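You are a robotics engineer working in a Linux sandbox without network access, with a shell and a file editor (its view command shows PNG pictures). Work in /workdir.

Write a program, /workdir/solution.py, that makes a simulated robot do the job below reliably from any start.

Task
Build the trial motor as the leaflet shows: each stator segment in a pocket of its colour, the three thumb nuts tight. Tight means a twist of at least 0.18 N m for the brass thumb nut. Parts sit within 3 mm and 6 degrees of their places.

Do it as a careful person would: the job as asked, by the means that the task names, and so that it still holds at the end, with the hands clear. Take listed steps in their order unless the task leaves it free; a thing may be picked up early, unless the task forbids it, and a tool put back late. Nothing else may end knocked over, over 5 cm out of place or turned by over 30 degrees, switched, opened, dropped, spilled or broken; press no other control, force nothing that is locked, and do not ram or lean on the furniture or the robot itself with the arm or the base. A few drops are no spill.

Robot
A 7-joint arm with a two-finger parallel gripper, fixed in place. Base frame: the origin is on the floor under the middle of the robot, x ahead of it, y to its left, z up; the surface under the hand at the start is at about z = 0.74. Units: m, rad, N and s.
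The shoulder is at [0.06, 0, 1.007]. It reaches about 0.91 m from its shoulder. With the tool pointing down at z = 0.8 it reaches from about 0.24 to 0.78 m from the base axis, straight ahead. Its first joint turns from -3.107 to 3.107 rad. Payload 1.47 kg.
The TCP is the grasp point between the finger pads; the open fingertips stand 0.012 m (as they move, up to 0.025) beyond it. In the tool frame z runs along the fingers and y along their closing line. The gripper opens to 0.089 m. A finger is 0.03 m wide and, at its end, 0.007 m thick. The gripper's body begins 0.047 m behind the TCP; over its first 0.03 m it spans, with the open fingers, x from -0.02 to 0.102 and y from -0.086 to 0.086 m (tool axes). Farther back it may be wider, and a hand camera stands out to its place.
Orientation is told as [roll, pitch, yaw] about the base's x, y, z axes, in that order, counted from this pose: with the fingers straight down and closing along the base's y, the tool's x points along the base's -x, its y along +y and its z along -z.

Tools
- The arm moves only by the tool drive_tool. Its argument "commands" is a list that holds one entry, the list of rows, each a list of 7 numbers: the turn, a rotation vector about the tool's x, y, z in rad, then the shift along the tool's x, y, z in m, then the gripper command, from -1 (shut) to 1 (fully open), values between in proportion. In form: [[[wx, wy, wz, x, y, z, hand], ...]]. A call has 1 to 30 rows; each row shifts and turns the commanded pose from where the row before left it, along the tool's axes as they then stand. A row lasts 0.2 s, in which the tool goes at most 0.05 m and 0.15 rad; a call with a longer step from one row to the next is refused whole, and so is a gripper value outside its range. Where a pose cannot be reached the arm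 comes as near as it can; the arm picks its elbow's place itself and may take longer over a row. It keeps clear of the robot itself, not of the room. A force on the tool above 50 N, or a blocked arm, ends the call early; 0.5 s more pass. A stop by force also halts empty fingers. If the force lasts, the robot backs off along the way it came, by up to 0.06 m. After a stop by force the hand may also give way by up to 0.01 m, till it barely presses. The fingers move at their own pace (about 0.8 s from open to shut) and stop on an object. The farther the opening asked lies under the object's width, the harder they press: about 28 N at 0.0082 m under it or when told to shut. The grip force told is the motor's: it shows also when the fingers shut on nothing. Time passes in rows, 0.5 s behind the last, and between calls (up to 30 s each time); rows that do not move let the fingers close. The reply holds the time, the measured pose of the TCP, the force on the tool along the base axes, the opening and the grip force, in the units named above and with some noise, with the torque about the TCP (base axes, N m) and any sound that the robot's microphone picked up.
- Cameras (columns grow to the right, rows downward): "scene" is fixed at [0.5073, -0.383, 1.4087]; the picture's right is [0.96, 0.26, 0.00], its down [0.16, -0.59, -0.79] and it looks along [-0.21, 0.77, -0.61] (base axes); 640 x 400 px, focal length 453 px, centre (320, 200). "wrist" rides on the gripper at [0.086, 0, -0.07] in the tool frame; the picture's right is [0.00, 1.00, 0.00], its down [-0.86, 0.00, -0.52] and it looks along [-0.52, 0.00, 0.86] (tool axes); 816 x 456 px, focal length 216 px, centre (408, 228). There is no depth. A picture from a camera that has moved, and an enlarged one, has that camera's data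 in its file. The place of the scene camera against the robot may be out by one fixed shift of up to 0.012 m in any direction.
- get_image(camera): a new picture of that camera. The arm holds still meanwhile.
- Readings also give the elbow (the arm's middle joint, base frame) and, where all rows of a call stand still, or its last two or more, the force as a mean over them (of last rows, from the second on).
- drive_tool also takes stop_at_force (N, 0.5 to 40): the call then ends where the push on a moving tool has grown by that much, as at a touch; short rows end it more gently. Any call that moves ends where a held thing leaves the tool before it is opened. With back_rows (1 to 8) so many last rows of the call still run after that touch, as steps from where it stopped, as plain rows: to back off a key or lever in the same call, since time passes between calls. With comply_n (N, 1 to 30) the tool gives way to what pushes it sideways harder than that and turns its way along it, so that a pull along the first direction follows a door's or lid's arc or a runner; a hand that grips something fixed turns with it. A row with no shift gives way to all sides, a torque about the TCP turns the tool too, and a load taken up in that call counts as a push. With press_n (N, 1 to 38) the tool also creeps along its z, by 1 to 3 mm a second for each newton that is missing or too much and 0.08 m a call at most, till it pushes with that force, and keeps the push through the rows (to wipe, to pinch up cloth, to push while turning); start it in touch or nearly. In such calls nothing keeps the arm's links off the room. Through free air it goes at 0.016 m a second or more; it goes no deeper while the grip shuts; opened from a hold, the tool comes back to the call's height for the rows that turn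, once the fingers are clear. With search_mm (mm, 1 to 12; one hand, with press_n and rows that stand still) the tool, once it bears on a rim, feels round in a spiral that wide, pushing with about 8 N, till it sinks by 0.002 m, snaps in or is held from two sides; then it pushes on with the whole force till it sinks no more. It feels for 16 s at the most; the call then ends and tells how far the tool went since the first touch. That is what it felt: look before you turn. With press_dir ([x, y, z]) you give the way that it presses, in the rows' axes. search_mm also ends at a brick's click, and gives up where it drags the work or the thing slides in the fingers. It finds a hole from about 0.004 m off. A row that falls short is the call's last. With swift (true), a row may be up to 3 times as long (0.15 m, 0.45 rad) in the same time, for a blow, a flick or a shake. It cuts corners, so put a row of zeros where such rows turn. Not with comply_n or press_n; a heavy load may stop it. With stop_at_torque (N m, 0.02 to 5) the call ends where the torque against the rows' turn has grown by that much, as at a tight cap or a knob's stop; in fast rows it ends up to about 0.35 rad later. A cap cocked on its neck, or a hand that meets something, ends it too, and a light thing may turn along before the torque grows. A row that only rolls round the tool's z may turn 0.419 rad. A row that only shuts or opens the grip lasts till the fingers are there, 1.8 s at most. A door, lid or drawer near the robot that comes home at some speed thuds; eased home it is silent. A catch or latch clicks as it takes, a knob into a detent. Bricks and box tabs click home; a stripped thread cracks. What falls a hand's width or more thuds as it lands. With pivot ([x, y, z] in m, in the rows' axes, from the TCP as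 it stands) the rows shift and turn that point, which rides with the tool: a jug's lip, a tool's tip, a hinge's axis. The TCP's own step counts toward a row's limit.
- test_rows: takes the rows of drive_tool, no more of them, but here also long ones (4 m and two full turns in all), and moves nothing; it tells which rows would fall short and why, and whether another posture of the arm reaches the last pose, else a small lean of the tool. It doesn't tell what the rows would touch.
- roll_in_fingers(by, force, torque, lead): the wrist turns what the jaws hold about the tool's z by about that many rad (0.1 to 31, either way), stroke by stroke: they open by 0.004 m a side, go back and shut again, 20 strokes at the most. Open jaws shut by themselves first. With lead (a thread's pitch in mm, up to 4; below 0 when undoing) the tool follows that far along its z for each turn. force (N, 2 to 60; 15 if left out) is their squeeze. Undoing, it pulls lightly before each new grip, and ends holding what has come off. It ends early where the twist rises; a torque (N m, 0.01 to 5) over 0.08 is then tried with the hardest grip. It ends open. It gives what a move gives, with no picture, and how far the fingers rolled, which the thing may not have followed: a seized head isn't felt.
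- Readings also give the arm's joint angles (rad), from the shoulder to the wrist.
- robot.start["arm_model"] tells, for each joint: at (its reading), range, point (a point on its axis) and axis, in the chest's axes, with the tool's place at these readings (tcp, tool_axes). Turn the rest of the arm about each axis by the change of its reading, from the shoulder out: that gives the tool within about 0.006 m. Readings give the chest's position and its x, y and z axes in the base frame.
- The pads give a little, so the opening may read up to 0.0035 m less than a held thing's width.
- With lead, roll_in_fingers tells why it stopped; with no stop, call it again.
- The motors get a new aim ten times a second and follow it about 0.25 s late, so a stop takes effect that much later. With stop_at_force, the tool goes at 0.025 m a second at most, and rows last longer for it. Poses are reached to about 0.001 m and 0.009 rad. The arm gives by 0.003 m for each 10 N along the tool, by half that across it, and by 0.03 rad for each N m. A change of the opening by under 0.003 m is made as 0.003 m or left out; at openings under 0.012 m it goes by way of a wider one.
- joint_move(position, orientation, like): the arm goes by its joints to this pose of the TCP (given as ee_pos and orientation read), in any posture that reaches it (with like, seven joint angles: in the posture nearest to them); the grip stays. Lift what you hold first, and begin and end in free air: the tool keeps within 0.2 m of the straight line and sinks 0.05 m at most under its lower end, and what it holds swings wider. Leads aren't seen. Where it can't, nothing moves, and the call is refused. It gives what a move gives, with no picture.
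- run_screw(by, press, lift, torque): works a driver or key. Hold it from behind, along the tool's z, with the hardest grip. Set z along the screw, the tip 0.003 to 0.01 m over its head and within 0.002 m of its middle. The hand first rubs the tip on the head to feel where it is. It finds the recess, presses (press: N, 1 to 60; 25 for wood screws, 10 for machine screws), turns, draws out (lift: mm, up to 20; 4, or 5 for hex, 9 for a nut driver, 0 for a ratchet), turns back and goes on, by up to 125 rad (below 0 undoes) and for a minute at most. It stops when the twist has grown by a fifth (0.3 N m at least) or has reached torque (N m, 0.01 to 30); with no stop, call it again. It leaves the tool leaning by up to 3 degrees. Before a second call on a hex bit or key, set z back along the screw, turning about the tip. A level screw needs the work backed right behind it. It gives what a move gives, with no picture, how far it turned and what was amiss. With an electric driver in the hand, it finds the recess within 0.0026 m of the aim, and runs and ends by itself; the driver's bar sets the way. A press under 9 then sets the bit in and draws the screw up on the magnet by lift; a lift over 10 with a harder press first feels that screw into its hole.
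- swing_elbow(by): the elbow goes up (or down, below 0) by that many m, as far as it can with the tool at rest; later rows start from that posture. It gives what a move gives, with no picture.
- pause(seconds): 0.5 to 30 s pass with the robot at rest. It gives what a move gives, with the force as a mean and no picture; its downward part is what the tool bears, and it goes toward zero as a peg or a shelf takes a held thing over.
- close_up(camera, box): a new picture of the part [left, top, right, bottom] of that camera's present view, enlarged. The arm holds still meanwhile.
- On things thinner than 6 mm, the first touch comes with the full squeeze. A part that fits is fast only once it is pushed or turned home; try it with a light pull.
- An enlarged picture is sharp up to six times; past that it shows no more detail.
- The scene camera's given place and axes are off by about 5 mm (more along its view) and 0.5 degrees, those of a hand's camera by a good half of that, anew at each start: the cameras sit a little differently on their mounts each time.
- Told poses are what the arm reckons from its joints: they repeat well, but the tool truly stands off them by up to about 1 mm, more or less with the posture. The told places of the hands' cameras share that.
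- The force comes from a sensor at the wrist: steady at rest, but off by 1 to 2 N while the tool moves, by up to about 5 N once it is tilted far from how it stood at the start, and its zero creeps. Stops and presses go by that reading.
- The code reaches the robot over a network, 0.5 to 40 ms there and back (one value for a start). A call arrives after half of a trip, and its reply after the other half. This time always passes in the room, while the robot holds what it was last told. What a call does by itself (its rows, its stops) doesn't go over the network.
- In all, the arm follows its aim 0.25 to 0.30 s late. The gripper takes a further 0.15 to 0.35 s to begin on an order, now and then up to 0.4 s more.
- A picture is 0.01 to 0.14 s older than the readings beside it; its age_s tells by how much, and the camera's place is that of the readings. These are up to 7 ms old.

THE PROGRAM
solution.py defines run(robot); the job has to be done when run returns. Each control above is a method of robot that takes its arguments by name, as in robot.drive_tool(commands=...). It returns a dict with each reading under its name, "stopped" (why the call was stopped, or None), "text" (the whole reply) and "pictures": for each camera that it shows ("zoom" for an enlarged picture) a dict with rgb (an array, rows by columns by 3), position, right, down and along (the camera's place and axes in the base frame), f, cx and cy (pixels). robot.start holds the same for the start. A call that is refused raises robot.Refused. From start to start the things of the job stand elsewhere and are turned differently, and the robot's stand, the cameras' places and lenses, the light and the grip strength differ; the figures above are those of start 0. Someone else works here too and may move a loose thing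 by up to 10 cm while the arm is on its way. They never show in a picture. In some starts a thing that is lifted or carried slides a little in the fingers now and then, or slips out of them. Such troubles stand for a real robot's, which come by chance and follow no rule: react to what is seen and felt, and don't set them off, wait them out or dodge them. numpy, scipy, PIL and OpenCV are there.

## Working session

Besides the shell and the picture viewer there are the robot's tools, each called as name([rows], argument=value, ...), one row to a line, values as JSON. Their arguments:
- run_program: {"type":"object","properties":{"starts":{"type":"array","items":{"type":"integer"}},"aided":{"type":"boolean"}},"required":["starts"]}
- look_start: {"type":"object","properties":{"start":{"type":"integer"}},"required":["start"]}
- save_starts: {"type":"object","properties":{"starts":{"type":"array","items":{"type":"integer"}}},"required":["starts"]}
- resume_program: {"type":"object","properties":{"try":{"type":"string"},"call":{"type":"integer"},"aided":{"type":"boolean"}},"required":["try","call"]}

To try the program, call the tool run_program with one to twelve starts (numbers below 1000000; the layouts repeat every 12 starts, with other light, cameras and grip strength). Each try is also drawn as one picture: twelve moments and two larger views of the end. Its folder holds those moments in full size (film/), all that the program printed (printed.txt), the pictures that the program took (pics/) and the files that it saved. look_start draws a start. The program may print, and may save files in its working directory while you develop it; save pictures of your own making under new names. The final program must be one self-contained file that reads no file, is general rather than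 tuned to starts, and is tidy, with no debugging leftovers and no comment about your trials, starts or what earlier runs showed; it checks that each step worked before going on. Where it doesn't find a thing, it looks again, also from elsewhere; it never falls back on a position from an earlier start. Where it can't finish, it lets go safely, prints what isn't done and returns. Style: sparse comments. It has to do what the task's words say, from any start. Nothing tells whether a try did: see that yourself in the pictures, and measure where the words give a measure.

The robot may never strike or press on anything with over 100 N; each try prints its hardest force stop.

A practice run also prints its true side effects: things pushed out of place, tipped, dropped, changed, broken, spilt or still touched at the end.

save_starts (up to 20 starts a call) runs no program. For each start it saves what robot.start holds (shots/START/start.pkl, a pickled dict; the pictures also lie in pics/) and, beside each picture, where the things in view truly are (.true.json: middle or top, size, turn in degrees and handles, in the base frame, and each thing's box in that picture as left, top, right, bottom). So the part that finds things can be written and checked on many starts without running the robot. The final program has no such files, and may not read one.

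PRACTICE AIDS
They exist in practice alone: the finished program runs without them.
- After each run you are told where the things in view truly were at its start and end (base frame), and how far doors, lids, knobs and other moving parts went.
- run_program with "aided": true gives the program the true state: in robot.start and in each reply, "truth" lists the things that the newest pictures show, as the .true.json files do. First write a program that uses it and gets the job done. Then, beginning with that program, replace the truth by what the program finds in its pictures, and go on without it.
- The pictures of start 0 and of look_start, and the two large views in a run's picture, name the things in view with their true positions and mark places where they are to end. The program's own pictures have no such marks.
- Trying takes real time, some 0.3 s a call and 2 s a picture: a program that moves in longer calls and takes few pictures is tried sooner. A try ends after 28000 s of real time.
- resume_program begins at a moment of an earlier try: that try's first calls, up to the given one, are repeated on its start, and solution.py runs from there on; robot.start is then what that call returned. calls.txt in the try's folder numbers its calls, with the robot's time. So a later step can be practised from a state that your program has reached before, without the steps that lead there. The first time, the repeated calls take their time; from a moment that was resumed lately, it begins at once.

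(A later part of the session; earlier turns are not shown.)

```bash
cd /workdir && cat src/c_view.py src/d_kinds.py
```

```text
# ---------------------------------------------------------------- pictures

class View:
    """A picture with its camera, corrected for the mount's error and the colour cast."""

    def __init__(self, pic, mount=np.zeros(6), gain=1.):
        self.img = pic['rgb']
        self.size = np.array(self.img.shape[1::-1])
        self.f, self.c = pic['f'], np.array([pic['cx'], pic['cy']]) - .5
        u, _, v = np.linalg.svd(np.array([pic['right'], pic['down'], pic['along']]).T)
        self.told = Pose(np.array(pic['position'], float), u @ v)
        self.screens = ()
        self.remount(mount)
        self.recolour(gain)

    def recolour(self, gain):
        rgb = self.img[..., :3] * np.float32(gain)
        self.img = np.dstack([rgb, np.ptp(rgb, axis=2)]).astype(np.float32)
        self.masks = classify(self.img)

    def remount(self, mount):
        self.cam = self.told @ Pose(mount[:3], rot(mount[3:6]))
        self.eye = self.cam.p

    def project(self, P):
        q = (P - self.eye) @ self.cam.R
        return self.f * q[..., :2] / np.maximum(q[..., 2:], 1e-3) + self.c

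    def at_height(self, uv, z):
        uv = np.asarray(uv, float)
        d = np.concatenate([(uv - self.c) / self.f, np.ones(uv.shape[:-1] + (1,))], -1) @ self.cam.R.T
        return self.eye + d * (z - self.eye[2]) / np.minimum(d[..., 2:], -.05)

    def pixel(self, P):
        return max((P - self.eye) @ self.cam.R[:, 2], .02) / self.f

    def colours(self, uv, img=None):
        m = uv.reshape(-1, uv.shape[-2], 2).astype(np.float32)
        out = cv2.remap(self.img if img is None else img, m, None, cv2.INTER_LINEAR, borderMode=cv2.BORDER_REPLICATE)
        return out.reshape(*uv.shape[:-1], -1)

    def shows(self, P, margin=3):
        """Which points lie in the picture and not behind the hand."""
        uv = self.project(P)
        ok = ((uv > margin) & (uv < self.size - 1 - margin)).all(-1)
        for frame, lo, hi in self.screens:
            e = frame(self.eye)
            d = frame(P) - e + 1e-12
            a, b = (lo - e) / d, (hi - e) / d
            enter, leave = np.minimum(a, b).max(-1), np.maximum(a, b).min(-1)
            ok &= (enter > leave) | (enter > 1) | (leave < 0)
        return ok

    def place(self, outline, pose):
        rows = outline(pose.inv()(self.eye))
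        P = pose(rows[:, :3])
        uv = self.project(P)
        t = unit(self.project(P + 1e-4 * rows[:, 3:6] @ pose.R.T) - uv)
        n = t[:, ::-1] * [1, -1]
        n *= np.sign(((self.project(P + 1e-4 * rows[:, 6:9] @ pose.R.T) - uv) * n).sum(1) + 1e-12)[:, None]
        return rows, P, uv, n

    def search(self, outline, poses, span, step):
        """Coarse match: slides each pose over a square of the table plane and gives the best."""
        g = np.arange(-span, span + step / 2, step)
        shifts = np.stack(np.meshgrid(g, g, [0.]), -1).reshape(-1, 3)
        gap = max(1.2, .8 * step / self.pixel(poses[0].p))
        img = cv2.GaussianBlur(self.img, (0, 0), gap / 2) if gap > 2 else self.img
        best = (-1., poses[0])
        for pose in poses:
            rows, P, uv, n = self.place(outline, pose)
            keep = np.flatnonzero(self.shows(P))[::1 + len(P) // 130]
            if len(keep) < 8:
                continue
            at, mix = self.project(P[keep] + shifts[:, None]), rows[keep, 9:]
            d = self.colours(at - gap * n[keep], img) - self.colours(at + gap * n[keep], img)
            score = np.tanh(contrast(d, mix) / 30).sum(1) / max(len(keep), .6 * min(len(P), 130))
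            if score.max() > best[0]:
                best = (score.max(), pose + shifts[score.argmax()])
        return best

    def stands_out(self, outline, pose):
        """The share of an outline that has grey just inside and the table just outside."""
        _, P, uv, n = self.place(outline, pose)
        step = n * .003 / self.pixel(pose.p)
        inside, outside = (self.colours(uv + s * step, self.masks[m].astype(np.float32))[:, 0] for s, m in ((-1, 'neutral'), (1, 'table')))
        shown = self.shows(P)
        return (inside * outside)[shown].sum() / max(shown.sum(), .8 * len(P))

    def edges(self, outline, pose, reach):
        """Finds the picture's edge across each visible sample."""
        rows, P, uv, n = self.place(outline, pose)
        total, keep = len(P), self.shows(P)
        rows, uv, n = rows[keep], uv[keep], n[keep]
        if len(uv) < 8:
            return None
        reach = max(1.5, reach / self.pixel(pose.p))
        s = np.arange(-np.ceil(reach) - 3, np.ceil(reach) + 3.1, .5)
        across = uv[:, None] + s[:, None] * n[:, None]
        profile = sum(self.colours(across + k * (n[:, ::-1] * [1, -1])[:, None]) for k in (-1.2, 0, 1.2)) / 3
        drop = -6 * gaussian_filter1d(profile, 1.8, axis=1, order=1, mode='nearest')
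        force = contrast(drop.transpose(1, 0, 2), rows[:, 9:]).T
        peak = (force >= np.roll(force, 1, 1)) & (force > np.roll(force, -1, 1)) & (force > 7) & (abs(s) <= reach)
        i = (peak * np.sqrt(abs(force)) * np.exp(-(s / reach) ** 2)).argmax(1).clip(1, len(s) - 2)
        k = np.arange(len(i))
        a, b, c = force[k, i - 1], force[k, i], force[k, i + 1]
        offset = s[i] + .25 * np.clip((a - c) / np.minimum(a - 2 * b + c, -1e-6), -2, 2)
        ok = peak[k, i]
        return rows[ok, :3], (uv + offset[:, None] * n)[ok], n[ok], max(len(uv), .45 * total)


def contrast(d, mix):
    signed = (d * mix).sum(-1)
    return signed if mix.any(1).all() else np.where(mix.any(1), signed, .6 * norm(d[..., :3]))


def refine(views, outline, pose, slack, reaches=(2.5, 1.2, .7), frame=np.eye(3)):
    """Fits a pose to the edges; slack is how far it may stray along and about the axes of frame."""
    start, x, slack, score = pose, np.zeros(6), np.array(slack, float), 0.
    for reach in reaches:
        found = [(v, e) for v in views for e in [v.edges(outline, pose, reach * MM)] if e and len(e[0]) > 5]
        if not found:
            return 0., pose
        for _ in range(4):
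            H, g, hits = np.eye(6), -x, 0
            for view, (P, uv, n, _) in found:
                W = pose(P)
                q = (W - view.eye) @ view.cam.R
                miss = ((uv - view.project(W)) * n).sum(1)
                grad = np.c_[n, -(n * q[:, :2]).sum(1) / q[:, 2]] * (view.f / q[:, 2:]) @ view.cam.R.T
                J = np.hstack([grad @ frame, np.cross(W - pose.p, grad) @ frame]) * slack
                fine = max(.7, .3 * MM / view.pixel(pose.p))
                scale = max(.6 * fine, reach * MM / view.pixel(pose.p) / 3.5)
                w = 1 / (1 + (miss / scale) ** 2) ** 2 / fine ** 2
                H, g = H + J.T @ (J * w[:, None]), g + J.T @ (w * miss)
                hits += (abs(miss) < 1.3 * fine).sum()
            x = x + np.linalg.solve(H, g)
            pose = Pose(start.p + frame @ (x * slack)[:3], rot(frame @ (x * slack)[3:]) @ start.R)
        score = hits / sum(e[3] for _, e in found)
    return score, pose


def classify(img):
    r, g, b, chroma = np.moveaxis(img, -1, 0)
    top = np.maximum(np.maximum(r, g), b)
    green = (g > 1.18 * r) & (g > 1.08 * b)
    warm = (r > 60) & (r > .98 * g) & (g - b > .15 * r)
    return {'table': green, 'other': ~green,
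            'red': (r > 60) & (g < .52 * r) & (abs(g - b) < .15 * r),
            'blue': (b > 60) & (b > 1.45 * r) & (b > 1.2 * g),
            'yellow': warm & (g > .58 * r) & (g - b > .26 * r),
            'copper': warm & (g < .62 * r),
            'pale': ~green & (chroma < .24 * top) & (top > 105),
            'neutral': ~green & (chroma < .24 * top + 6)}


def blobs(view, mask, z):
    """Gives the middle, the deepest point and the length of each patch, taken to lie at height z."""
    out = []
    for contour in cv2.findContours(mask.astype(np.uint8), cv2.RETR_LIST, cv2.CHAIN_APPROX_NONE)[0]:
        if len(contour) < 10 or cv2.contourArea(contour, True) > -12:
            continue
        P = view.at_height(contour[:, 0], z)
        (x, y), r = cv2.minEnclosingCircle(P[:, :2].astype(np.float32) * 1000)
        corner = contour[:, 0].min(0) - 1
        filled = np.zeros((np.ptp(contour[:, 0], axis=0) + 3)[::-1], np.uint8)
        cv2.drawContours(filled, [contour - corner], 0, 1, -1)
        deepest = cv2.minMaxLoc(cv2.distanceTransform(filled, cv2.DIST_L2, 5))[3] + corner
        out.append((np.array([x * MM, y * MM, z]), view.at_height(deepest, z), 2 * r * MM))
    return out


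def novelty(before, now, z, wanted):
    """The pixels of the largest thing that has appeared between two pictures from one place."""
    pixels = np.stack(np.meshgrid(*map(np.arange, now.size)), -1)
    P = now.at_height(pixels, z)
    old, new = (cv2.GaussianBlur(img[..., :3], (0, 0), 1.2) for img in (before.colours(before.project(P)), now.img))
    small, large = np.ones((3, 3), np.uint8), np.ones((9, 9), np.uint8)
    change = np.maximum(new - cv2.dilate(old, small, iterations=2), cv2.erode(old, small, iterations=2) - new).max(-1)
    mask = (change > 18) & ~now.masks['table'] & wanted(P) & now.shows(P) & before.shows(P)
    mask = cv2.morphologyEx(mask.astype(np.uint8), cv2.MORPH_OPEN, small)
    labels = cv2.connectedComponents(cv2.dilate(mask, large, iterations=2))[1] * mask
    return pixels[labels == 1 + np.bincount(labels.ravel(), minlength=2)[1:].argmax()]


def level_of(pixels, view, other, levels):
    """The height at which a patch of one picture looks most like the other picture."""
    seen = view.colours(pixels)
    return min(levels, key=lambda z: np.minimum(norm(other.colours(other.project(view.at_height(pixels, z))) - seen), 60).mean())


# ---------------------------------------------------------------- the hand and its grasps

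OPEN = .089
HAND_DOWN = np.diag([1., -1., -1.])
LEANS = (.35, .6, .8, .96, 1.08)
ALL_ROUND = np.arange(24) * TAU / 24


def hand(yaw, lean=0.):
    """Tool axes with the camera's side along yaw and the fingers leaning that way."""
    return rot(yaw * UP) @ rot(-lean * EY) @ HAND_DOWN


def tip(width):
    """How far the fingertips stand beyond the TCP at this opening."""
    return np.sqrt(.055 ** 2 - (.03547 - (OPEN - width) / 2) ** 2) - .02974


def hand_boxes(width):
    """Boxes in the tool frame that hold the fingers (the first eight), the gripper, the camera and the wrist."""
    w, t = width / 2, tip(width)
    finger = np.array([[(-.015, w, t - .013), (.015, w + .007, t)], [(-.015, w, t - .032), (.015, w + .0135, t - .013)],
                       [(-.015, w, t - .052), (.015, w + .025, t - .032)], [(-.015, w, -.06), (.015, w + .043, t - .052)]])
    body = [[(-.02, -.052, -.08), (.02, .052, -.047)], [(-.042, -.055, -.26), (.042, .055, -.077)],
            [(.02, -.03, -.11), (.103, .03, -.05)], [(-.067, -.03, -.14), (-.02, .03, -.092)]]
    return np.vstack([finger, np.sort(finger * [1, -1, 1], axis=1), body])


@dataclass
class Grasp:
    """The hand's pose on a part. It suits the motor, or rights a fallen part at one of some leans, or only moves it."""
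    pose: Pose
    width: float
    cost: float = 0.
    suits: bool = False
    rights: tuple = ()
    inside: bool = False
    opening: float = OPEN
    doubt: float = 0.


def grasp_at(point, yaw, width, lean=0., edge=0., roll=0., **use):
    """The fingertips' line passes through point, edge off its middle."""
    R = rot(roll * heading(yaw)) @ hand(yaw, lean)
    return Grasp(Pose(point - R @ [-edge, 0, tip(width)], R), width, **use)


def pinch(middle, yaw, width, tips, low, cost=0., suits=False, roll=0.):
    """A straight grasp with the fingertips at height tips, and leaning ones with the pads' corners at height low."""
    out = [grasp_at(middle + tips * UP, yaw, width, roll=roll, cost=cost, suits=suits)]
    for lean in LEANS:
        edge = .012 * min(1., lean / .6)
        point = middle + (low + (.015 - edge) * np.sin(lean)) * UP
        out.append(grasp_at(point, yaw, width, lean, edge, roll, cost=cost + 2 * lean, suits=suits and low > .07))
    return out


def round_grasps(width, tips, low):
    return [g for a in ALL_ROUND for g in pinch(np.zeros(3), a, width, tips, low, suits=True)]


def block_grasps(body, costs, tips, low):
    """Grasps across a block from several sides, given by their angles in degrees."""
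    out = []
    for degrees, cost in costs.items():
        x, y = heading(np.radians([degrees, degrees + 90]))
        gripped = body[body[:, 2] > low]
        along, across = gripped @ x, gripped @ y
        touch = min((along[abs(across - e) < MM] for e in (across.min(), across.max())), key=np.ptp)
        middle = touch.mean() * x + (across.min() + across.max()) / 2 * y
        out += [g for s in (-1, 1) for g in pinch(middle, bearing_of(s * x), np.ptp(across), tips, low, cost)]
    return out


def segment_grasps():
    costs = {0: 0, 70: 1, 110: 1, 15: 2, 165: 2, 90: 3, 55: 3, 125: 3, 35: 4, 145: 4}
    return [grasp_at(.037 * UP, a, .03, suits=True) for a in (0, np.pi)] + block_grasps(SEGMENT_BODY, costs, .026, .022)


def ring_grasps():
    walls = [a for a in ALL_ROUND if abs(wrap(a, TAU / 3)) > .5]
    return ([grasp_at(.003 * UP, a, .039, suits=True, inside=True) for a in ALL_ROUND]
            + [g for a in walls for s in (-1, 1) for g in pinch(.0415 * heading(a), a + s * TAU / 4, .023, .003, .003, 1)])


def righting(point, width, leans, tilt, edge=0., roll=0., turn=TAU / 4, yaw=0.):
    """Grasps from which the hand swings over to turn a part up, leaving it at most tilt to fall by itself."""
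    return [grasp_at(np.array(point), yaw, width, -lean, edge, roll,
                     rights=tuple(a for a in (1.05, .92, .8) if -.05 < turn - lean - a < tilt)) for lean in leans]


# ---------------------------------------------------------------- the sorts of parts

@dataclass
class Looks:
    """What gives a part away in a picture: patches of a colour, their height and length, and the search round them."""
    masks: tuple
    face: float
    lengths: tuple
    span: float
    turns: tuple = (0,)
    good: float = .62
    blurred: bool = False


@dataclass(eq=False)
class Kind:
    """A sort of part as it stands; for a fallen one, rest is the pose of the standing one's frame."""
    name: str
    count: int
    outline: object
    body: np.ndarray
    looks: Looks
    grasps: list = ()
    rest: Pose = None

    def __post_init__(self):
        self.radius, self.height = norm(self.body[:, :2]).max(), self.body[:, 2].max()


KINDS = {k.name: k for k in [
    Kind('housing', 1, housing_outline, HOUSING_BODY, Looks(('pale',), .044, (.09, .2), .012, range(0, 40, 4), .5)),
    Kind('ring', 1, ring_outline, RING_BODY, Looks(('copper',), .012, (.06, .11), .004, range(0, 120, 3), .5), ring_grasps()),
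    Kind('shield', 1, shield_outline, SHIELD_BODY, Looks(('pale',), .016, (.07, .18), .008, range(0, 120, 3), .5),
         round_grasps(.044, .012, .01)),
    Kind('stand', 1, stand_outline, STAND_BODY, Looks(('pale',), .027, (.035, .08), .014, range(0, 90, 6))),
    Kind('rotor', 1, rotor_outline, ROTOR_BODY, Looks(('yellow',), .05, (.034, .07), .01, good=.55), round_grasps(.012, .085, .078)),
    *[Kind(c, 3, segment_outline(c), SEGMENT_BODY, Looks((c,), .044, (.024, .075), .018, range(0, 360, 10), .55), segment_grasps())
      for c in PAINT],
    Kind('bearing', 2, bearing_outline, drum(16, 0, 16), Looks(('pale', 'neutral'), .016, (.014, .045), .006),
         round_grasps(.032, .0095, .003)),
    Kind('nut', 3, nut_outline, NUT_BODY, Looks(('yellow',), .015, (.02, .045), .008), round_grasps(.026, .007, .004)),
    Kind('spacer', 3, spacer_outline, drum(7.5, 0, 16), Looks(('pale',), .012, (.011, .04), .006), round_grasps(.015, .008, .003))]}
LOOSE = [k for k in KINDS.values() if k.grasps]


def fallen(name, down, outline, looks, grasps, costs=None):
    """The kind as it lies with a direction of its own down, in a frame whose x runs to its top end."""
    standing, down = KINDS[name], unit(np.array(down, float))
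    x = EX if down[2] == 1 else unit(UP - down[2] * down)
    R = np.array([x, np.cross(-down, x), -down])
    points = standing.body @ R.T
    rest = Pose(-(points.min(0) + np.ptp(points, axis=0) * FLAT / 2), R)
    body = rest(standing.body)
    low = .3 * body[:, 2].max()
    return Kind(name, standing.count, lambda eye: moved(outline(rest.inv()(eye)), rest), body, looks,
                grasps + block_grasps(body, costs or {}, low, .6 * low), rest)


def fallen_segments(colour):
    outline, looks = fallen_segment_outline(colour), Looks((colour,), .025, (.014, .07), .024, range(0, 360, 10), .55)
    costs = {90: 0, 0: 2, 60: 3, 120: 3, 30: 3, 150: 3}
    cases = [(-EY, righting([.002, 0, .02], .0374, (.35, .55, .7), .33)),
             (EY, righting([.012, 0, .0018], .0364, (.22,), .33, -.015)),
             (UP, righting([0, 0, .03], .03, (.3, .5), .5))]
    cases += [([.94 * s, -.342, 0], righting([.01, -.0022 * s, .0122], .03, (.25, .45), .33, -.015, .349 * s)) for s in (-1, 1)]
    return [fallen(colour, down, outline, looks, grasps, costs) for down, grasps in cases]


def fallen_rotor():
    grasps = [grasp_at(np.array([.018, 0, .018]), 0., .012, -lean, suits=True) for lean in (.52, .6)]
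    grasps += [g for a in (0, np.pi) for roll in (0, -.4, .4)
               for g in pinch(-.022 * EX + .008 * np.sin(roll) * heading(a + TAU / 4), a, .048, .016, .012, 3 * abs(roll), roll=roll)]
    return fallen('rotor', EX, fallen_rotor_outline, Looks(('neutral',), .024, (.06, .16), .024, range(0, 360, 5), .65, True), grasps)


def fallen_nuts():
    """Upside down, from where it is first stood on its rim; on its rim; and leaning on its collar."""
    looks = Looks(('yellow',), .014, (.01, .045), .012, range(0, 360, 10))
    flips = [g for a in ALL_ROUND for g in righting([0, 0, .0049], .026, (.24,), .3, .001, yaw=a)]
    return [fallen('nut', UP, nut_outline, KINDS['nut'].looks, flips, {a: 0 for a in range(0, 180, 30)}),
            fallen('nut', EX, nut_outline, looks, righting([.0023, 0, .0115], .026, (.35, .2), .45, .007), {0: 0, 90: 0}),
            fallen('nut', [6, 0, -5.6], nut_outline, looks, righting([0, 0, .01], .026, (0.,), .3, .008, turn=.82), {0: 0})]


FALLEN = {**{c: fallen_segments(c) for c in PAINT}, 'rotor': [fallen_rotor()], 'nut': fallen_nuts(),
          'bearing': [fallen('bearing', EX, fallen_bearing_outline, Looks(('pale',), .028, (.014, .045), .008, range(0, 180, 6)),
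                             [g for a in (0, np.pi) for g in righting([0, 0, .0125], .032, (.4, .25), .4, .007, yaw=a)], {0: 0, 90: 0})],
          'spacer': [fallen('spacer', EX, turned_outline([(7.5, 0, 16)], 3.6, LIGHT, 1.3),
                            Looks(('pale',), .008, (.014, .04), .006, range(0, 180, 10)),
                            [g for s in (-1, 1) for g in righting([-.003 * s, 0, .0025], .015, (0.,), .55, .015, yaw=np.arccos(s))],
                            {0: 0, 90: 0})]}
AT_FIRST_SIGHT = LOOSE + FALLEN['nut'][:1]
ON_TABLE = (.004, .004, .0003, .001, .001, .2)


@dataclass(eq=False)
class Part:
    kind: Kind
    pose: Pose
    score: float = 1.
    slant: float = 0.

    @property
    def rank(self):
        return KINDS[self.kind.name].radius

    @property
    def points(self):
        return self.pose(self.kind.body)


def stray_part(name, top):
    """A part of unknown attitude, as a block under these points of its top."""
    depth = min(KINDS[name].height, .03)
    pose = upright(top.mean(0) - depth * UP)
    rim = pose.inv()(top[ConvexHull(top[:, :2]).vertices])
    body = np.vstack([rim - h * UP for h in (0, depth / 2, depth)])
    widths = {a: np.ptp(rim @ heading(np.radians(a + 90))) for a in range(0, 180, 10)}
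    grasps = [replace(g, doubt=.012) for sink, cost in ((.6, 0), (.4, 2), (.2, 5))
              for g in block_grasps(body, {a: cost + 150 * w for a, w in widths.items() if w < .07}, (1 - sink) * depth, (.9 - sink) * depth)]
    return Part(Kind(name, 1, None, body, replace(KINDS[name].looks, face=depth), grasps, ORIGIN), pose)


def match(view, kind, p, span):
    poses = [upright(p, a) for a in np.radians(kind.looks.turns)]
    rough, pose = view.search(kind.outline, poses, span, max(1.5 * MM, span / 8))
    if rough < .2:
        return Part(kind, pose, 0.)
    score, pose = refine([view], kind.outline, pose, ON_TABLE)
    if kind.looks.blurred:
        score = view.stands_out(kind.outline, pose)
    return Part(kind, pose, score, norm(unit(pose.p - view.eye)[:2]))


def detect(view, table, kinds, wanted):
    """Finds the parts of these kinds in one picture, at the places that are wanted."""
    found = []
    for kind in kinds:
        looks, tried = kind.looks, []
        for mask in looks.masks:
            for middle, deepest, length in blobs(view, view.masks[mask], table + looks.face):
                p = (deepest if kind.name in ('housing', 'shield') else middle) * FLAT + table * UP
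                if looks.lengths[0] < length < looks.lengths[1] and wanted(p) and all(norm(p - t) > looks.span / 2 for t in tried):
                    tried.append(p)
                    found.append(match(view, kind, p, looks.span))
    return [f for f in found if f.score > f.kind.looks.good]
```

```bash
cd /workdir && cat src/e_calib.py src/f_arm.py; cat dev/t12.py dev/t13.py dev/lib.py
```

```text
def match_housing(view, p, turns, span):
    """Finds the housing in a picture whose camera is not yet calibrated."""
    poses = [upright(p + dz * UP, a) for a in turns for dz in (-.007, 0, .007)]
    pose = view.search(housing_outline, poses, span, .002)[1]
    return refine([view], housing_outline, pose, (.01, .01, .01, .02, .02, .1), (3, 2, 1.2, .7))


def calibrate(views, housing, doubt):
    """Fits the camera's mount and the housing's pose together to views from all round; doubt is that of its height."""
    found = []
    for view in views:
        score, pose = match_housing(view, housing.p, [housing.yaw], .02)
        if score > .5:
            found.append((view, view.edges(housing_outline, pose, .7 * MM)))
    if len(found) < 4:
        raise Trouble('the housing is not seen well enough')

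    def misses(x):
        pose, out = upright(housing.p + x[6:9], housing.yaw + x[9]), [.3 * x[:6] / .005, x[8:9] / doubt]
        for view, (P, uv, n, _) in found:
            view.remount(x[:6])
            out.append(((uv - view.project(pose(P))) * n).sum(1))
        return np.concatenate(out)

    x = least_squares(misses, np.zeros(10), x_scale=1e-3).x
    fit = least_squares(misses, x, x_scale=1e-3, loss='cauchy', f_scale=.4)
    misses(fit.x)
    return fit.x[:6], upright(housing.p + fit.x[6:9], housing.yaw + fit.x[9])


def find_leaflet(views, housing, facing):
    """Looks for the foot of the standing leaflet beyond the housing."""
    maps = [cv2.blur(m['pale'] - 1. * m['table'], (5, 5)).astype(np.float32) for m in (v.masks for v in views)]
    rows = LEAFLET_EDGE[::2]
    probes = np.vstack([rows[:, :3] + s * .014 * rows[:, 6:9] for s in (-1, 1)])
    sense = np.repeat([1, -1], len(rows))
    grid = np.stack(np.meshgrid(np.arange(.12, .5, .015), np.arange(-.4, .4, .02), [0.]), -1).reshape(-1, 3)
    places = housing.p + grid @ rot(facing * UP).T
    best = (0., None)
    for yaw in facing - TAU / 4 + np.arange(-.75, .8, .075):
        P = places[:, None] + probes @ rot(yaw * UP).T
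        seen = [v.shows(P) for v in views]
        votes = sum(v.colours(v.project(P), m)[..., 0] * s for v, m, s in zip(views, maps, seen))
        score = (votes / np.maximum(sum(seen), 1) * sense).mean(1)
        if score.max() > best[0]:
            best = (score.max(), upright(places[score.argmax()], yaw))
    if best[0] < .35:
        return None
    return refine(views, lambda eye: LEAFLET_EDGE, best[1], (.02, .02, 1e-5, .05, 1e-5, .1), (20, 10, 5, 3))[1]


# ---------------------------------------------------------------- the arm

CAMERA_AXES = np.array([[0, 1, 0], [-.856, 0, -.517], [-.517, 0, .856]]).T
TWIST_LIMIT = 2.8
LINK_RADIUS = .055
BODY_ROOM = .19


def box_gap(points, boxes):
    """The least distance from the points to the boxes, below zero inside one."""
    near = points[((points > boxes.min((0, 1)) - .03) & (points < boxes.max((0, 1)) + .03)).all(1)]
    d = np.maximum(boxes[:, :1] - near, near - boxes[:, 1:])
    return (norm(np.maximum(d, 0)) + np.minimum(d.max(-1), 0)).min(initial=.03)


def lowest(pose, boxes):
    return pose.p[2] + (boxes * pose.R[2]).min(1).sum(1).min()


def between(a, b, t):
    return Pose(a.p + t * (b.p - a.p), a.R @ rot(t * rotvec(a.R.T @ b.R)))


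def apart(a, b):
    return norm(b.p - a.p), norm(rotvec(a.R.T @ b.R))


def straight(a, b, step=.03, turn=.12):
    distance, angle = apart(a, b)
    n = int(max(distance / step, angle / turn)) + 1
    return [between(a, b, (i + 1) / n) for i in range(n)]


class Arm:
    """Keeps track of the commanded pose and turns paths into rows."""

    def __init__(self, robot):
        model = robot.start['arm_model']
        joints = np.array(model['point']) + robot.start['chest position']
        along = np.array(model['tool_axes'][2])
        to_tcp = np.array(model['tcp']) - model['point'][5]
        self.robot, self.shoulder = robot, joints[1]
        self.span = norm(joints[3] - joints[1]) + norm(joints[5] - joints[3])
        self.length, self.crank = to_tcp @ along, norm(np.cross(to_tcp, along))
        self.lens = robot.start['pictures']['wrist']
        self.asked = OPEN
        self.read(robot.start)
        self.aim = self.pose

    def read(self, reply):
        self.reply = reply
        self.pose = Pose(np.array(reply['ee_pos'], float),
                         Rotation.from_euler('xyz', reply['orientation']).as_matrix() @ DOWN)
        self.width, self.force = reply['gripper_width'], np.array(reply['wrist_force'], float)
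        return reply.get('stopped')

    def azimuth(self, p):
        return bearing_of(p - self.shoulder)

    def around(self, azimuth, radius, height):
        return self.shoulder * FLAT + radius * heading(azimuth) + height * UP

    def polar(self, pose):
        """Azimuth, radius, height, lean (two) and the wrist's twist of a pose."""
        az = self.azimuth(pose.p)
        R = rot(-az * UP) @ pose.R
        axis = np.cross(-UP, R[:, 2])
        lean = unit(axis) * np.arctan2(norm(axis), -R[2, 2])
        return np.array([az, norm((pose.p - self.shoulder)[:2]), pose.p[2], *lean[:2],
                         -bearing_of(rot(-lean) @ R[:, 0])])

    def unpolar(self, c):
        return Pose(self.around(*c[:3]), rot(c[0] * UP) @ rot([c[3], c[4], 0]) @ hand(-c[5]))

    def wrist(self, pose):
        z, out = pose.R[:, 2], heading(self.azimuth(pose.p))
        return pose.p - self.length * z - self.crank * unit(out - (out @ z) * z)

    def links(self, pose):
        """Middles of balls that hold the wrist and the forearm."""
        wrist = self.wrist(pose)
        side, back = heading(self.azimuth(wrist) + TAU / 4), unit(self.shoulder - wrist)
        return wrist + np.array([.03 * side, -.03 * side, .06 * back, .12 * back, .18 * back])

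    def spare(self, pose):
        return self.span - norm(self.wrist(pose) - self.shoulder)

    def leeway(self, pose):
        """How much nearer to the robot's body the wrist may come."""
        return (self.wrist(pose) - self.shoulder) @ heading(self.azimuth(pose.p)) - BODY_ROOM

    def reaches(self, pose):
        az, *_, twist = self.polar(pose)
        return self.spare(pose) > .006 and self.leeway(pose) > 0 and abs(twist) + pose.tilt < TWIST_LIMIT and abs(az) < 1.95

    def drawn_in(self, pose):
        """The pose, nearer to the base if it is out of reach."""
        while self.spare(pose) < .005 and norm((pose.p - self.shoulder)[:2]) > .3:
            pose = pose + -.003 * heading(self.azimuth(pose.p))
        return pose

    def swing(self, a, b, step=.04, turn=.13):
        """A path round the base that starts and ends softly; the hand tips over only in the arm's plane."""
        a, b = self.polar(a), self.polar(b)
        knots = np.array([a, a, b, b])
        if abs(a[4] - b[4]) > .3:
            knots[1:3, 3] = 0.
        d = np.diff(knots, axis=0)
        marks = np.cumsum(np.r_[0, 1e-6 + np.maximum(np.hypot(d[:, 0] * max(a[1], b[1]), d[:, 1]) / step,
                                                     (abs(d[:, 0] - d[:, 5]) + norm(d[:, 3:5])) / turn)])
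        n = int(marks[-1])
        steps = np.ones(n + 1) if n < 2 else np.r_[.5, np.ones(n), .5]
        at = np.cumsum(np.r_[0, steps]) / steps.sum() * marks[-1]
        return [self.unpolar(c) for c in np.array([np.interp(at, marks, column) for column in knots.T]).T]

    def follow(self, path, **options):
        """Drives through the poses and tells why it stopped early, if it did."""
        grip = float(np.clip(2 * self.asked / OPEN - 1, -1, 1))
        for i in range(0, len(path), 30):
            piece = path[i:i + 30]
            steps = [a.inv() @ b for a, b in zip([self.aim] + piece, piece)]
            rows = [[*map(float, rotvec(s.R)), *map(float, s.p), grip] for s in steps]
            stopped = self.read(self.robot.drive_tool(commands=[rows], **options))
            distance, angle = apart(self.pose, piece[-1])
            if not stopped and norm(self.force) < 8 and (distance > .012 or angle > .08) and 'press_n' not in options:
                stopped = 'the arm fell short'
            self.aim = self.pose if stopped or 'press_n' in options else piece[-1]
            if stopped:
                return stopped

    def glide(self, path):
        """Follows a path through free air."""
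        stopped = self.follow(path)
        if not stopped and norm(self.force) > 12:
            stopped, self.aim = 'something is in the way', self.pose
        return stopped

    def move(self, goal, step=.03, **options):
        return self.follow(straight(self.aim, goal, step), **options)

    def feel(self, goal, force):
        """Goes slowly towards the goal till something is touched."""
        return self.move(goal, .0025, stop_at_force=force)

    def resync(self):
        """In free air the commanded pose is the measured one, up to rounding."""
        distance, angle = apart(self.aim, self.pose)
        if distance > .001 or angle > .007:
            self.aim = self.pose

    def settle(self, goal):
        for _ in range(4):
            if abs(goal.p - self.pose.p).max() < .00062 and abs(rotvec(goal.R @ self.pose.R.T)).max() < .007:
                break
            self.aim = self.pose
            stopped = self.glide(straight(self.aim, goal) + [goal])
            if stopped:
                return stopped
        self.aim = goal

    def awry(self):
        """Whether the elbow or the wrist has wandered out of the arm's plane."""
        q = np.abs(self.reply['joint angles'])
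        return q[4] > 1.9 or self.pose.tilt < .2 and max(q[2], q[4]) > .5

    def straighten(self):
        """Goes by the joints to a plain posture, with the fingers down at the present height."""
        az, radius, height, _, _, twist = self.polar(self.pose)
        twist = np.clip(twist, -2, 2)
        for higher in (0, .08):
            goal = Pose(self.around(az, np.clip(radius, .4, .52), height + higher), hand(az - twist))
            with suppress(self.robot.Refused):
                self.read(self.robot.joint_move(position=goal.p.tolist(), like=[float(a) for a in (az, 0, 0, 1.4, 0, 1.4, twist)],
                                                orientation=Rotation.from_matrix(goal.R @ DOWN).as_euler('xyz').tolist()))
                break
        self.aim = self.pose

    def grip(self, width):
        self.asked = min(max(width, 0.), OPEN)
        return self.follow([self.aim])

    def picture(self, point, zoom):
        x, y, z = (self.pose.inv()(point) - CAMERA_AT) @ CAMERA_AXES
        half = np.array([self.lens['cx'], self.lens['cy']])
        middle = np.clip(half + self.lens['f'] * np.array([x, y]) / max(z, .01), half / zoom, 2 * half - half / zoom)
        box = [int(round(v)) for v in (*(middle - half / zoom), *(middle + half / zoom))]
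        return self.robot.close_up(camera='wrist', box=box)['pictures']['zoom']


from lib import *
import lib
ns=dict(vars(lib)); exec(open('/tmp/h_old.py').read(),ns); OLD=ns['Handling'].measure_load
_ref=refine; SC=[]
def spy(*a,**k):
    r=_ref(*a,**k); SC.append(r); return r
lib.refine=spy; ns['refine']=spy
def U(v): return Pose(np.array(v[:3]),rot(v[3:]))
class S: pass
def trace(run):
    out={}
    for t in open(f'/workdir/runs/{run}/trace.txt'):
        v=re.findall(r'\[([^\]]*)\]',t); out[int(t.split()[0][1:])]=(Pose(np.array(v[0].split(),float)*MM,Rotation.from_euler('xyz',np.array(v[1].split(),float),degrees=True).as_matrix()@DOWN),float(re.search(r' w([\d.]+)',t)[1])*MM)
    return out
def cases(run):
    T=trace(run); st=json.loads(open(f'/workdir/runs/{run}/states.txt').readline().split(' ',1)[1]); c=cal(run); prev=''
    H,_,studs,_=[x and U(x) for x in st['poses']]; pockets=[U(x) for x in st['pockets']]
    for l in open(f'/workdir/runs/{run}/log.txt'):
        if '----' in l: name=l.split()[2]
        if ' measure_load' in l and ' foot ' not in prev:
            n=int(l.split()[0][1:]); pose,w=T[n-1]
            fit=[f for f in LEAFLET_STEPS if f.kind==name][-1 if pose.p[2]>.88 else 0]
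            seats=pockets if name in PAINT else [studs] if name in('ring','shield') else [upright(p) for p in studs(STUD_RADIUS*heading(THIRDS))] if name in('spacer','nut') else [H]
            seat=min(seats,key=lambda s:norm((s.p-pose.p)[:2]))+(fit.entry+.016)*UP
            yield n,name,pose,w,seat,pic_at(run,n,c),l
        prev=l
def go(f,name,pose,w,seat,v):
    s=S(); s.arm=S(); s.arm.pose=pose; s.arm.width=w; g=S(); g.inside=name=='ring'; g.width=.039
    s.load=Load(KINDS[name],pose.inv()@seat,g); s.view=lambda *a:Bench.screened(s,v); SC.clear(); f(s)
    at=pose@s.load.held; return max(x[0] for x in SC),at
if __name__=='__main__':
  for run in sys.argv[1:]:
    D={}
    for n,name,pose,w,seat,v,l in cases(run):
        (s0,a0),(s1,a1)=go(OLD,name,pose,w,seat,v),go(Handling.measure_load,name,pose,w,seat,v)
        d=norm(a0.p-a1.p)*1e3; D.setdefault(name if name not in PAINT else 'seg',[]).append((s0,s1,d))
        if d>.8 or name=='rotor': print(run,n,name,'%.2f>%.2f'%(s0,s1),'old',(a0.p-seat.p)*1e3,'new',(a1.p-seat.p)*1e3,'tilt %.0f>%.0f'%(np.degrees(a0.tilt),np.degrees(a1.tilt)),'mid',(a1([0,0,.059])-seat([0,0,.059]))*1e3,re.sub(r'.*true-est','',l).strip() if 'true' in l else '')
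    print(run,{k:np.mean(v,0).round(2).tolist() for k,v in D.items()})
from t12 import *
ims=[]
for n,name,pose,w,seat,v,l in cases('029_start6'):
    if name=='rotor' and n in (321,391,444):
        s,a=go(Handling.measure_load,name,pose,w,seat,v)
        ims.append(overlay(v,[(rotor_outline,a,'')],2,False)[160:680,620:1000])
grid(ims,3)
import glob, json, pickle, sys, time
SRC=''.join(open(f).read() for f in sorted(glob.glob('/workdir/src/[a-z]_*.py')))
open('/tmp/alllib.py','w').write(SRC)
exec(compile(SRC,'/tmp/alllib.py','exec'))
np.set_printoptions(suppress=True,precision=2,linewidth=170)
def load(f):
    d=json.load(open(f[:-4]+'.json')); d={k:(np.array(v) if isinstance(v,list) else v) for k,v in d.items()}
    d['rgb']=cv2.imread(f)[...,::-1].copy(); return d
def overlay(view,items,scale=1,label=True):
    im=cv2.resize(np.clip(view.img[...,2::-1],0,255).astype(np.uint8),None,fx=scale,fy=scale,interpolation=cv2.INTER_CUBIC)
    for it in items:
        outline,pose,text=(it.kind.outline,it.pose,'%s %.2f'%(it.kind.name,it.score)) if isinstance(it,Part) else it
        rows,P,uv,n=view.place(outline,pose)
        for u,s in zip((uv+.5)*scale-.5,view.shows(P)):
            if abs(u).max()<9999: cv2.circle(im,(int(round(u[0])),int(round(u[1]))),0 if scale<2 else 1,(255,255,0) if s else (255,0,255),-1)
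        u=view.project(pose.p)*scale
        if label and abs(u).max()<9999: cv2.putText(im,text,(int(u[0])-20,int(u[1])+25),0,.42,(255,255,255),1)
    return im
from mont import mont
def truth(s): return json.load(open(f'/workdir/shots/{s%12}/pics/000_scene.true.json'))['things']
CAL0=np.load('/workdir/dev/cal_0.npy')
def views_of(run,cal=CAL0): return {int(f.split('/')[-1][:3]):View(load(f),cal[:6],cal[10:13]) for f in sorted(glob.glob(f'/workdir/runs/{run}/pics/*zoom.png'))}
def circle(views,pose,c,r,z,mix=ANY,about=0,half=np.pi,side=None,reaches=(1.5,1,.6,.4),fix=None):
    x=np.array([c[0],c[1],z,r],float)
    for reach in reaches:
        def ol(eye,x=x):
            ab,hf=(about,half) if side is None else (bearing_of(side*(eye-np.r_[x[:2],0]*MM)),1.5)
            rows=arc(x[3],x[2],mix,60,ab,hf); rows[:,:2]+=x[:2]*MM; return rows
        E=[(v,e) for v in views for e in [v.edges(ol,pose,reach*MM)] if e and len(e[0])>3]
        D=[unit((e[0]-np.r_[x[:2],0]*MM)*FLAT) for v,e in E]
        def f(y): return np.concatenate([((e[1]-v.project(pose((d*y[3]+y[:3])*MM)))*e[2]).sum(1) for (v,e),d in zip(E,D)]+[(y-x)*(.05 if fix is None else np.array(fix)*100+.05)])
        s=least_squares(f,x,loss='cauchy',f_scale=.5); x=s.x
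    return 'r_c %.2f ang %.2f z %.2f r %.2f  inl %d/%d'%(norm(x[:2]),np.degrees(bearing_of(x)),x[2],x[3],(abs(s.fun)<.8).sum(),60*len(views))
import re
def cal(run):
    return np.array(json.loads(re.search(r'CAL=(\[.*\])',open(f'/workdir/runs/{run}/log.txt').read()).group(1)))
def sweep_views(run,n=8,first=0):
    c=cal(run); fs=sorted(glob.glob(f'/workdir/runs/{run}/pics/*zoom.png'),key=lambda f:int(f.split('/')[-1].split('_')[0]))[first:first+n]
    return [View(load(f),c[:6],c[10:13]) for f in fs]
def crop(view,p,half=60,scale=3,items=()):
    im=overlay(view,items,scale,False); u=((view.project(np.array(p))+.5)*scale).astype(int); h=half*scale
    im=cv2.copyMakeBorder(im,h,h,h,h,cv2.BORDER_CONSTANT); u=np.clip(u,0,view.size*scale)
    return im[u[1]:u[1]+2*h,u[0]:u[0]+2*h]
def grid(ims,cols,out='/workdir/v/a.png'):
    ims=list(ims)+[np.zeros_like(ims[0])]*(-len(ims)%cols)
    cv2.imwrite(out,np.vstack([np.hstack(ims[i:i+cols]) for i in range(0,len(ims),cols)]))
def pics(run): return sorted(glob.glob(f'/workdir/runs/{run}/pics/*zoom.png'),key=lambda f:int(f.split('/')[-1].split('_')[0]))
def pic_at(run,call,c=None):
    calls=[l.split() for l in open(f'/workdir/runs/{run}/calls.txt')]
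    k=sum(1 for x in calls if x[0].isdigit() and int(x[0])>call and x[-1]=='close_up')
    c=cal(run) if c is None else c; return View(load(pics(run)[-k-1]),c[:6],c[10:13])
```

```bash
cd /workdir && cat src/g_bench.py
```

```text
# ---------------------------------------------------------------- the bench

SURVEY_BOX = [190, 16, 626, 260]
TABLE_COLOUR = np.array([75, 135, 95])
PLATE_HALF, PLATE_TOP, RIM_TOP = .09, .01, .044


@dataclass
class Load:
    """A part in the hand, with its pose in the tool frame."""
    kind: Kind
    held: Pose
    grasp: Grasp


class Bench:
    """Knows what stands where on the table, and moves the hand clear of it."""

    def __init__(self, robot):
        self.robot, self.arm = robot, Arm(robot)
        self.mount, self.gain, self.table = np.zeros(6), 1., TABLE_GUESS
        self.housing = self.plate = self.studs = self.leaflet = self.load = self.lost = self.before = None
        self.loose, self.stands, self.built, self.known_top, self.may_lie = [], [], [], [], set()

    def obstacles(self, without=None):
        clouds = [p.points for p in self.loose + self.stands + self.built if p is not without]
        if self.studs:
            clouds += [self.studs(HOUSING_BODY), self.plate(PLATE_BODY)]
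        if self.leaflet:
            clouds.append(self.leaflet(LEAFLET_BODY))
        return np.vstack(clouds + [np.zeros((1, 3))])

    def gap(self, pose, width, points):
        """The room between the arm's end and the points."""
        points = points[norm(points - pose.p) < .5]
        links = cdist(self.arm.links(pose), points).min(initial=1.) - LINK_RADIUS
        return min(box_gap(pose.inv()(points), hand_boxes(width)), links)

    def passes(self, pose, points, floor):
        width = max(self.arm.width, self.arm.asked)
        if lowest(pose, hand_boxes(width)) < self.table + floor:
            return False
        if self.load:
            at, body = pose @ self.load.held, self.load.kind.body
            box = np.array([[body.min(0), body.max(0)]])
            if lowest(at, box) < self.table + floor or box_gap(at.inv()(points), box) < .014:
                return False
        return self.gap(pose, width, points) > .014

    def drive(self, path):
        self.expect_free(self.arm.glide(path))

    def expect_free(self, stopped):
        self.check_hold(stopped)
        if stopped:
            raise Trouble(f'the arm was stopped: {stopped}')

    def check_hold(self, stopped=None):
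        load, arm = self.load, self.arm
        if load and ('left the tool' in (stopped or '') or not load.grasp.inside and arm.width < load.grasp.width / 3):
            self.load, self.lost = None, arm.pose.p
            raise Trouble(f'the {load.kind.name} has left the fingers')

    def travel(self, goal, floor=.06):
        """Goes up, round and down to the goal, no higher than the things on the way ask."""
        arm, points = self.arm, self.obstacles()
        distance, angle = apart(arm.pose, goal)
        if not self.load and (distance > .1 or angle > .5):
            self.unwind()
        arm.resync()
        way, need = arm.swing(arm.aim, goal), []
        for pose in way:
            while pose.p[2] < self.table + .42 and not self.passes(arm.drawn_in(pose), points, floor):
                pose = pose + .008 * UP
            need.append(pose.p[2])
        need = maximum_filter1d(need, 3)
        level = np.minimum(np.maximum.accumulate(need), np.maximum.accumulate(need[::-1])[::-1])
        way = [arm.drawn_in(pose + (z - pose.p[2]) * UP) for pose, z in zip(way, level)]
        path = straight(arm.aim, way[0]) + way[:1]
        for a, b in zip(way, way[1:]):
            path += straight(a, b, .048, .145)
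        self.drive(path + way[-1:] + straight(way[-1], goal) + [goal])

    def rise(self, height):
        """Lifts the empty hand straight up."""
        arm = self.arm
        arm.resync()
        goal = arm.drawn_in(arm.aim + height * UP)
        for _ in range(3):
            stopped = arm.follow(straight(arm.aim, goal, .02) + [goal])
            if 'left the tool' not in (stopped or ''):
                return self.expect_free(stopped)

    def rise_to(self, height):
        if self.arm.pose.p[2] < self.table + height - .005:
            self.rise(self.table + height - self.arm.pose.p[2])

    def unwind(self):
        if self.arm.awry():
            try:
                self.rise_to(.29)
            except Trouble:
                if self.arm.pose.p[2] < self.table + .2:
                    raise
            self.arm.straighten()

    def settle(self, goal):
        self.expect_free(self.arm.settle(goal))

    def view(self, point, zoom):
        return self.screened(View(self.arm.picture(point, zoom), self.mount, self.gain))

    def screened(self, view):
        width = self.load.grasp.width if self.load and self.load.grasp.inside else self.arm.width
        view.screens = [(self.arm.pose.inv(), lo - .0007, hi + .0007) for lo, hi in hand_boxes(width)[:8]]
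        return view

    def overlook(self, p, side):
        """Takes a wide picture of a place from above."""
        arm = self.arm
        yaw = arm.azimuth(p) - side * TAU / 4
        self.travel(arm.drawn_in(Pose(p * FLAT + (self.table + .2) * UP - .05 * heading(yaw), hand(yaw))), .13)
        return self.view(p, 1.4)

    def sweep(self, radius, height, side=1.):
        """Takes pictures of the whole table in reach."""
        arm, views = self.arm, []
        azimuths = np.linspace(-.5, 1.75, 8) if side > 0 else np.linspace(-.4, 1.8, 8)
        for az in azimuths[::1 if arm.azimuth(arm.pose.p) < .6 else -1]:
            self.travel(Pose(arm.around(az, radius, self.table + height), hand(az - side * TAU / 4)), .13)
            picture = self.robot.close_up(camera='wrist', box=SURVEY_BOX)['pictures']['zoom']
            views.append(self.screened(View(picture, self.mount, self.gain)))
        return views

    def explore(self):
        """Finds the housing, the leaflet and the parts, and calibrates the camera on the way."""
        arm = self.arm
        twist = arm.reply['joint angles'][6]
        start = Pose(arm.aim.p * FLAT + max(arm.aim.p[2], self.table + .3) * UP, rot(.15 * twist * UP) @ arm.aim.R)
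        self.drive(straight(arm.aim, start))
        for radius, side in ((.56, 1), (.46, -1), (.62, -1)):
            views = self.sweep(radius, .31, side)
            self.balance(views)
            found = [p for v in views for p in self.housings(v)]
            if found:
                break
        else:
            raise Trouble('the housing is not found')
        self.housing = max(found, key=lambda p: p.score).pose
        self.leaflet = find_leaflet(views, self.housing, arm.azimuth(self.housing.p))
        self.measure_housing()
        for view in views:
            view.remount(self.mount)
        self.leaflet = find_leaflet(views, self.housing, arm.azimuth(self.housing.p))
        self.take_stock(views)
        self.remember_fixture()

    def balance(self, views):
        greens = np.vstack([v.img[v.masks['table']][::20, :3] for v in views])
        change = TABLE_COLOUR / np.median(greens, 0) if len(greens) else np.ones(3)
        self.gain = self.gain * change
        for view in views:
            view.recolour(change)

    def housings(self, view):
        kind = KINDS['housing']
        for _, deepest, length in blobs(view, view.masks['pale'], self.table + RIM_TOP):
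            if kind.looks.lengths[0] < length < kind.looks.lengths[1]:
                score, pose = match_housing(view, deepest * FLAT + self.table * UP, np.radians(kind.looks.turns), .016)
                if score > kind.looks.good:
                    yield Part(kind, upright(pose.p, pose.yaw), score)

    def measure_housing(self):
        arm, views = self.arm, []
        middle = self.housing.p + .04 * UP
        stations = [(-2.5, .04, 0, .2), (-1.15, .16, .35, .18), (0, .04, 0, .2), (1.15, -.02, -.35, .2), (2.5, .04, 0, .2)]
        for turn, back, lean, height in stations[::1 if arm.polar(arm.pose)[5] > 0 else -1]:
            yaw = arm.azimuth(middle) + turn
            R = hand(yaw, -lean)
            self.travel(Pose(middle + height * UP + back * heading(yaw) - R @ CAMERA_AT, R), .125)
            views.append(self.view(middle, 1.7))
        self.mount, self.housing = calibrate(views, self.housing, .01)
        self.find_studs(views)
        self.table = self.housing.p[2]
        self.table = self.touch(self.studs(.06 * heading(TAU / 6) + RIM_TOP * UP), self.studs.yaw + TAU / 6) - RIM_TOP
        self.mount, self.housing = calibrate(views, upright(self.housing.p * FLAT + self.table * UP, self.housing.yaw), 1e-5)
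        self.find_studs(views)
        self.pockets = [upright(self.housing(POCKET_RADIUS * heading(a)), self.housing.yaw + a - TAU / 4) for a in NINTHS]
        marks = self.housing(.0605 * heading(NINTHS) + RIM_TOP * UP)
        paint = np.median([v.colours(v.project(marks))[:, :3] for v in views], 0)
        self.colours = [max(PAINT, key=lambda c: rgb @ PAINT[c][:3]) for rgb in paint]
        if any(self.colours.count(c) != 3 for c in PAINT):
            raise Trouble('the colours of the pockets are not clear')

    def find_studs(self, views):
        def best(outline, yaws):
            poses = [upright(self.housing.p, a) for a in yaws]
            return max(poses, key=lambda pose: sum(v.search(outline, [pose], 0, step)[0] for v in views))
        step = .5 * MM
        self.studs = best(stud_outline, self.housing.yaw + TAU / 18 + NINTHS[:3])
        step = 2 * MM
        self.plate = best(plate_outline, np.radians(np.arange(0, 90, 1.5)))

    def touch(self, point, radial):
        """Feels the height of a surface with the closed fingertips."""
        arm = self.arm
        yaw = arm.azimuth(point) + wrap(radial + TAU / 4 - arm.azimuth(point), np.pi)
        over = Pose(point + (tip(0) + .008) * UP, hand(yaw))
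        arm.asked = 0.
        self.travel(over, .125)
        self.settle(over)
        if not arm.feel(over + -.016 * UP, 4):
            raise Trouble('the housing is not felt')
        height = arm.pose.p[2] - tip(0)
        self.drive(straight(arm.aim, over + .07 * UP))
        return height

    def fixture_view(self, pose):
        self.arm.asked = OPEN
        self.travel(pose)
        self.settle(pose)
        return self.view(self.housing.p + .03 * UP, 1.6)

    def remember_fixture(self):
        """Keeps a picture of the motor from above, against which a part that falls on it will show."""
        R = hand(self.arm.azimuth(self.housing.p) - np.copysign(1.2, self.arm.polar(self.arm.pose)[5]), .2)
        pose = Pose(self.housing.p + .3 * UP - R @ CAMERA_AT, R)
        self.before = (pose, self.fixture_view(pose))

    def find_stray(self, name):
        pose, before = self.before
        now = self.fixture_view(pose)
        pixels = novelty(before, now, self.table + .04, lambda P: abs(self.plate.inv()(P)[..., :2]).max(-1) < PLATE_HALF + .025)
        if len(pixels) * now.pixel(self.housing.p) ** 2 < (.009) ** 2:
            return None
        other = self.fixture_view(pose + .06 * pose.R[:, 1])
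        z = level_of(pixels[::1 + len(pixels) // 600], now, other, self.table + np.arange(.01, .15, .002))
        return stray_part(name, now.at_height(pixels, z))

    def on_fixture(self, p):
        if abs(self.plate.inv()(p)[:2]).max() < PLATE_HALF:
            return True
        if self.leaflet:
            x, y, _ = self.leaflet.inv()(p)
            return abs(x) < LEAFLET_WIDTH / 2 + .005 and y > -.005
        return False

    def may_stand(self, p):
        return .24 < norm((p - self.arm.shoulder)[:2]) < .97 and not self.on_fixture(p)

    def missing(self, name, parts=()):
        return KINDS[name].count - sum(p.kind.name == name for p in [*self.built, *parts])

    def lying_parts(self, view, standing, wanted):
        sure = [p for p in standing if p.score > .78]
        kinds = [k for name in self.may_lie if self.missing(name) for k in FALLEN.get(name, ()) if k not in AT_FIRST_SIGHT]
        return detect(view, self.table, kinds, lambda p: wanted(p) and all(norm(p - s.pose.p) > s.rank for s in sure))

    def take_stock(self, views):
        """Makes the list of loose parts anew from pictures of the whole table."""
        def best(found):
            kept = []
            for part in sorted(found, key=lambda p: (-p.rank, p.slant / 3 - p.score)):
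                if self.missing(part.kind.name, kept) and not any(overlap(part, other) for other in kept):
                    kept.append(part)
            return kept
        found = [p for v in views for p in detect(v, self.table, [KINDS['stand']] + AT_FIRST_SIGHT, self.may_stand)]
        standing = best(found)
        self.may_lie |= {k.name for k in LOOSE if self.missing(k.name, standing)}
        kept = best(found + [p for v in views for p in self.lying_parts(v, standing, self.may_stand)])
        self.stands = [p for p in kept if not p.kind.grasps] or self.stands
        self.loose = [p for p in kept if p.kind.grasps]
        self.known_top += [p.pose.p for p in kept if p.score > .75 and not p.kind.rest]

    def notice(self, view, near, within):
        """Brings the list of loose parts up to date round a place, and gives those that the picture shows."""
        def wanted(p):
            return norm((p - near)[:2]) < within and self.may_stand(p)
        for part in self.loose[:]:
            top = part.points[part.kind.body[:, 2] > part.kind.looks.face - .006]
            shown = view.shows(top)
            bare = view.colours(view.project(top), view.masks['table'].astype(np.float32))[shown]
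            if shown.mean() > .6 and wanted(part.pose.p) and bare.mean() > .85:
                self.loose.remove(part)
        found, seen = detect(view, self.table, [k for k in AT_FIRST_SIGHT if self.missing(k.name)], wanted), []
        for part in sorted(found + self.lying_parts(view, found, wanted), key=lambda p: (-p.rank, -p.score)):
            clash = [other for other in self.loose + self.stands if overlap(part, other)]
            if not any(other in seen or other.rank > part.rank + MM for other in clash):
                self.loose = [other for other in self.loose if other not in clash] + [part]
                seen.append(part)
        return seen


def overlap(a, b):
    """Whether two finds claim the same room."""
    if norm((a.pose.p - b.pose.p)[:2]) > a.kind.radius + b.kind.radius:
        return False
    small, large = sorted((a, b), key=lambda p: p.kind.radius)
    if a.kind.name != b.kind.name and small.score > .85 and norm(a.pose.p - b.pose.p) > .03:
        return False
    return norm((large.points - small.pose.p)[:, :2]).min() < max(.004, .6 * min(small.kind.radius, .02))
```

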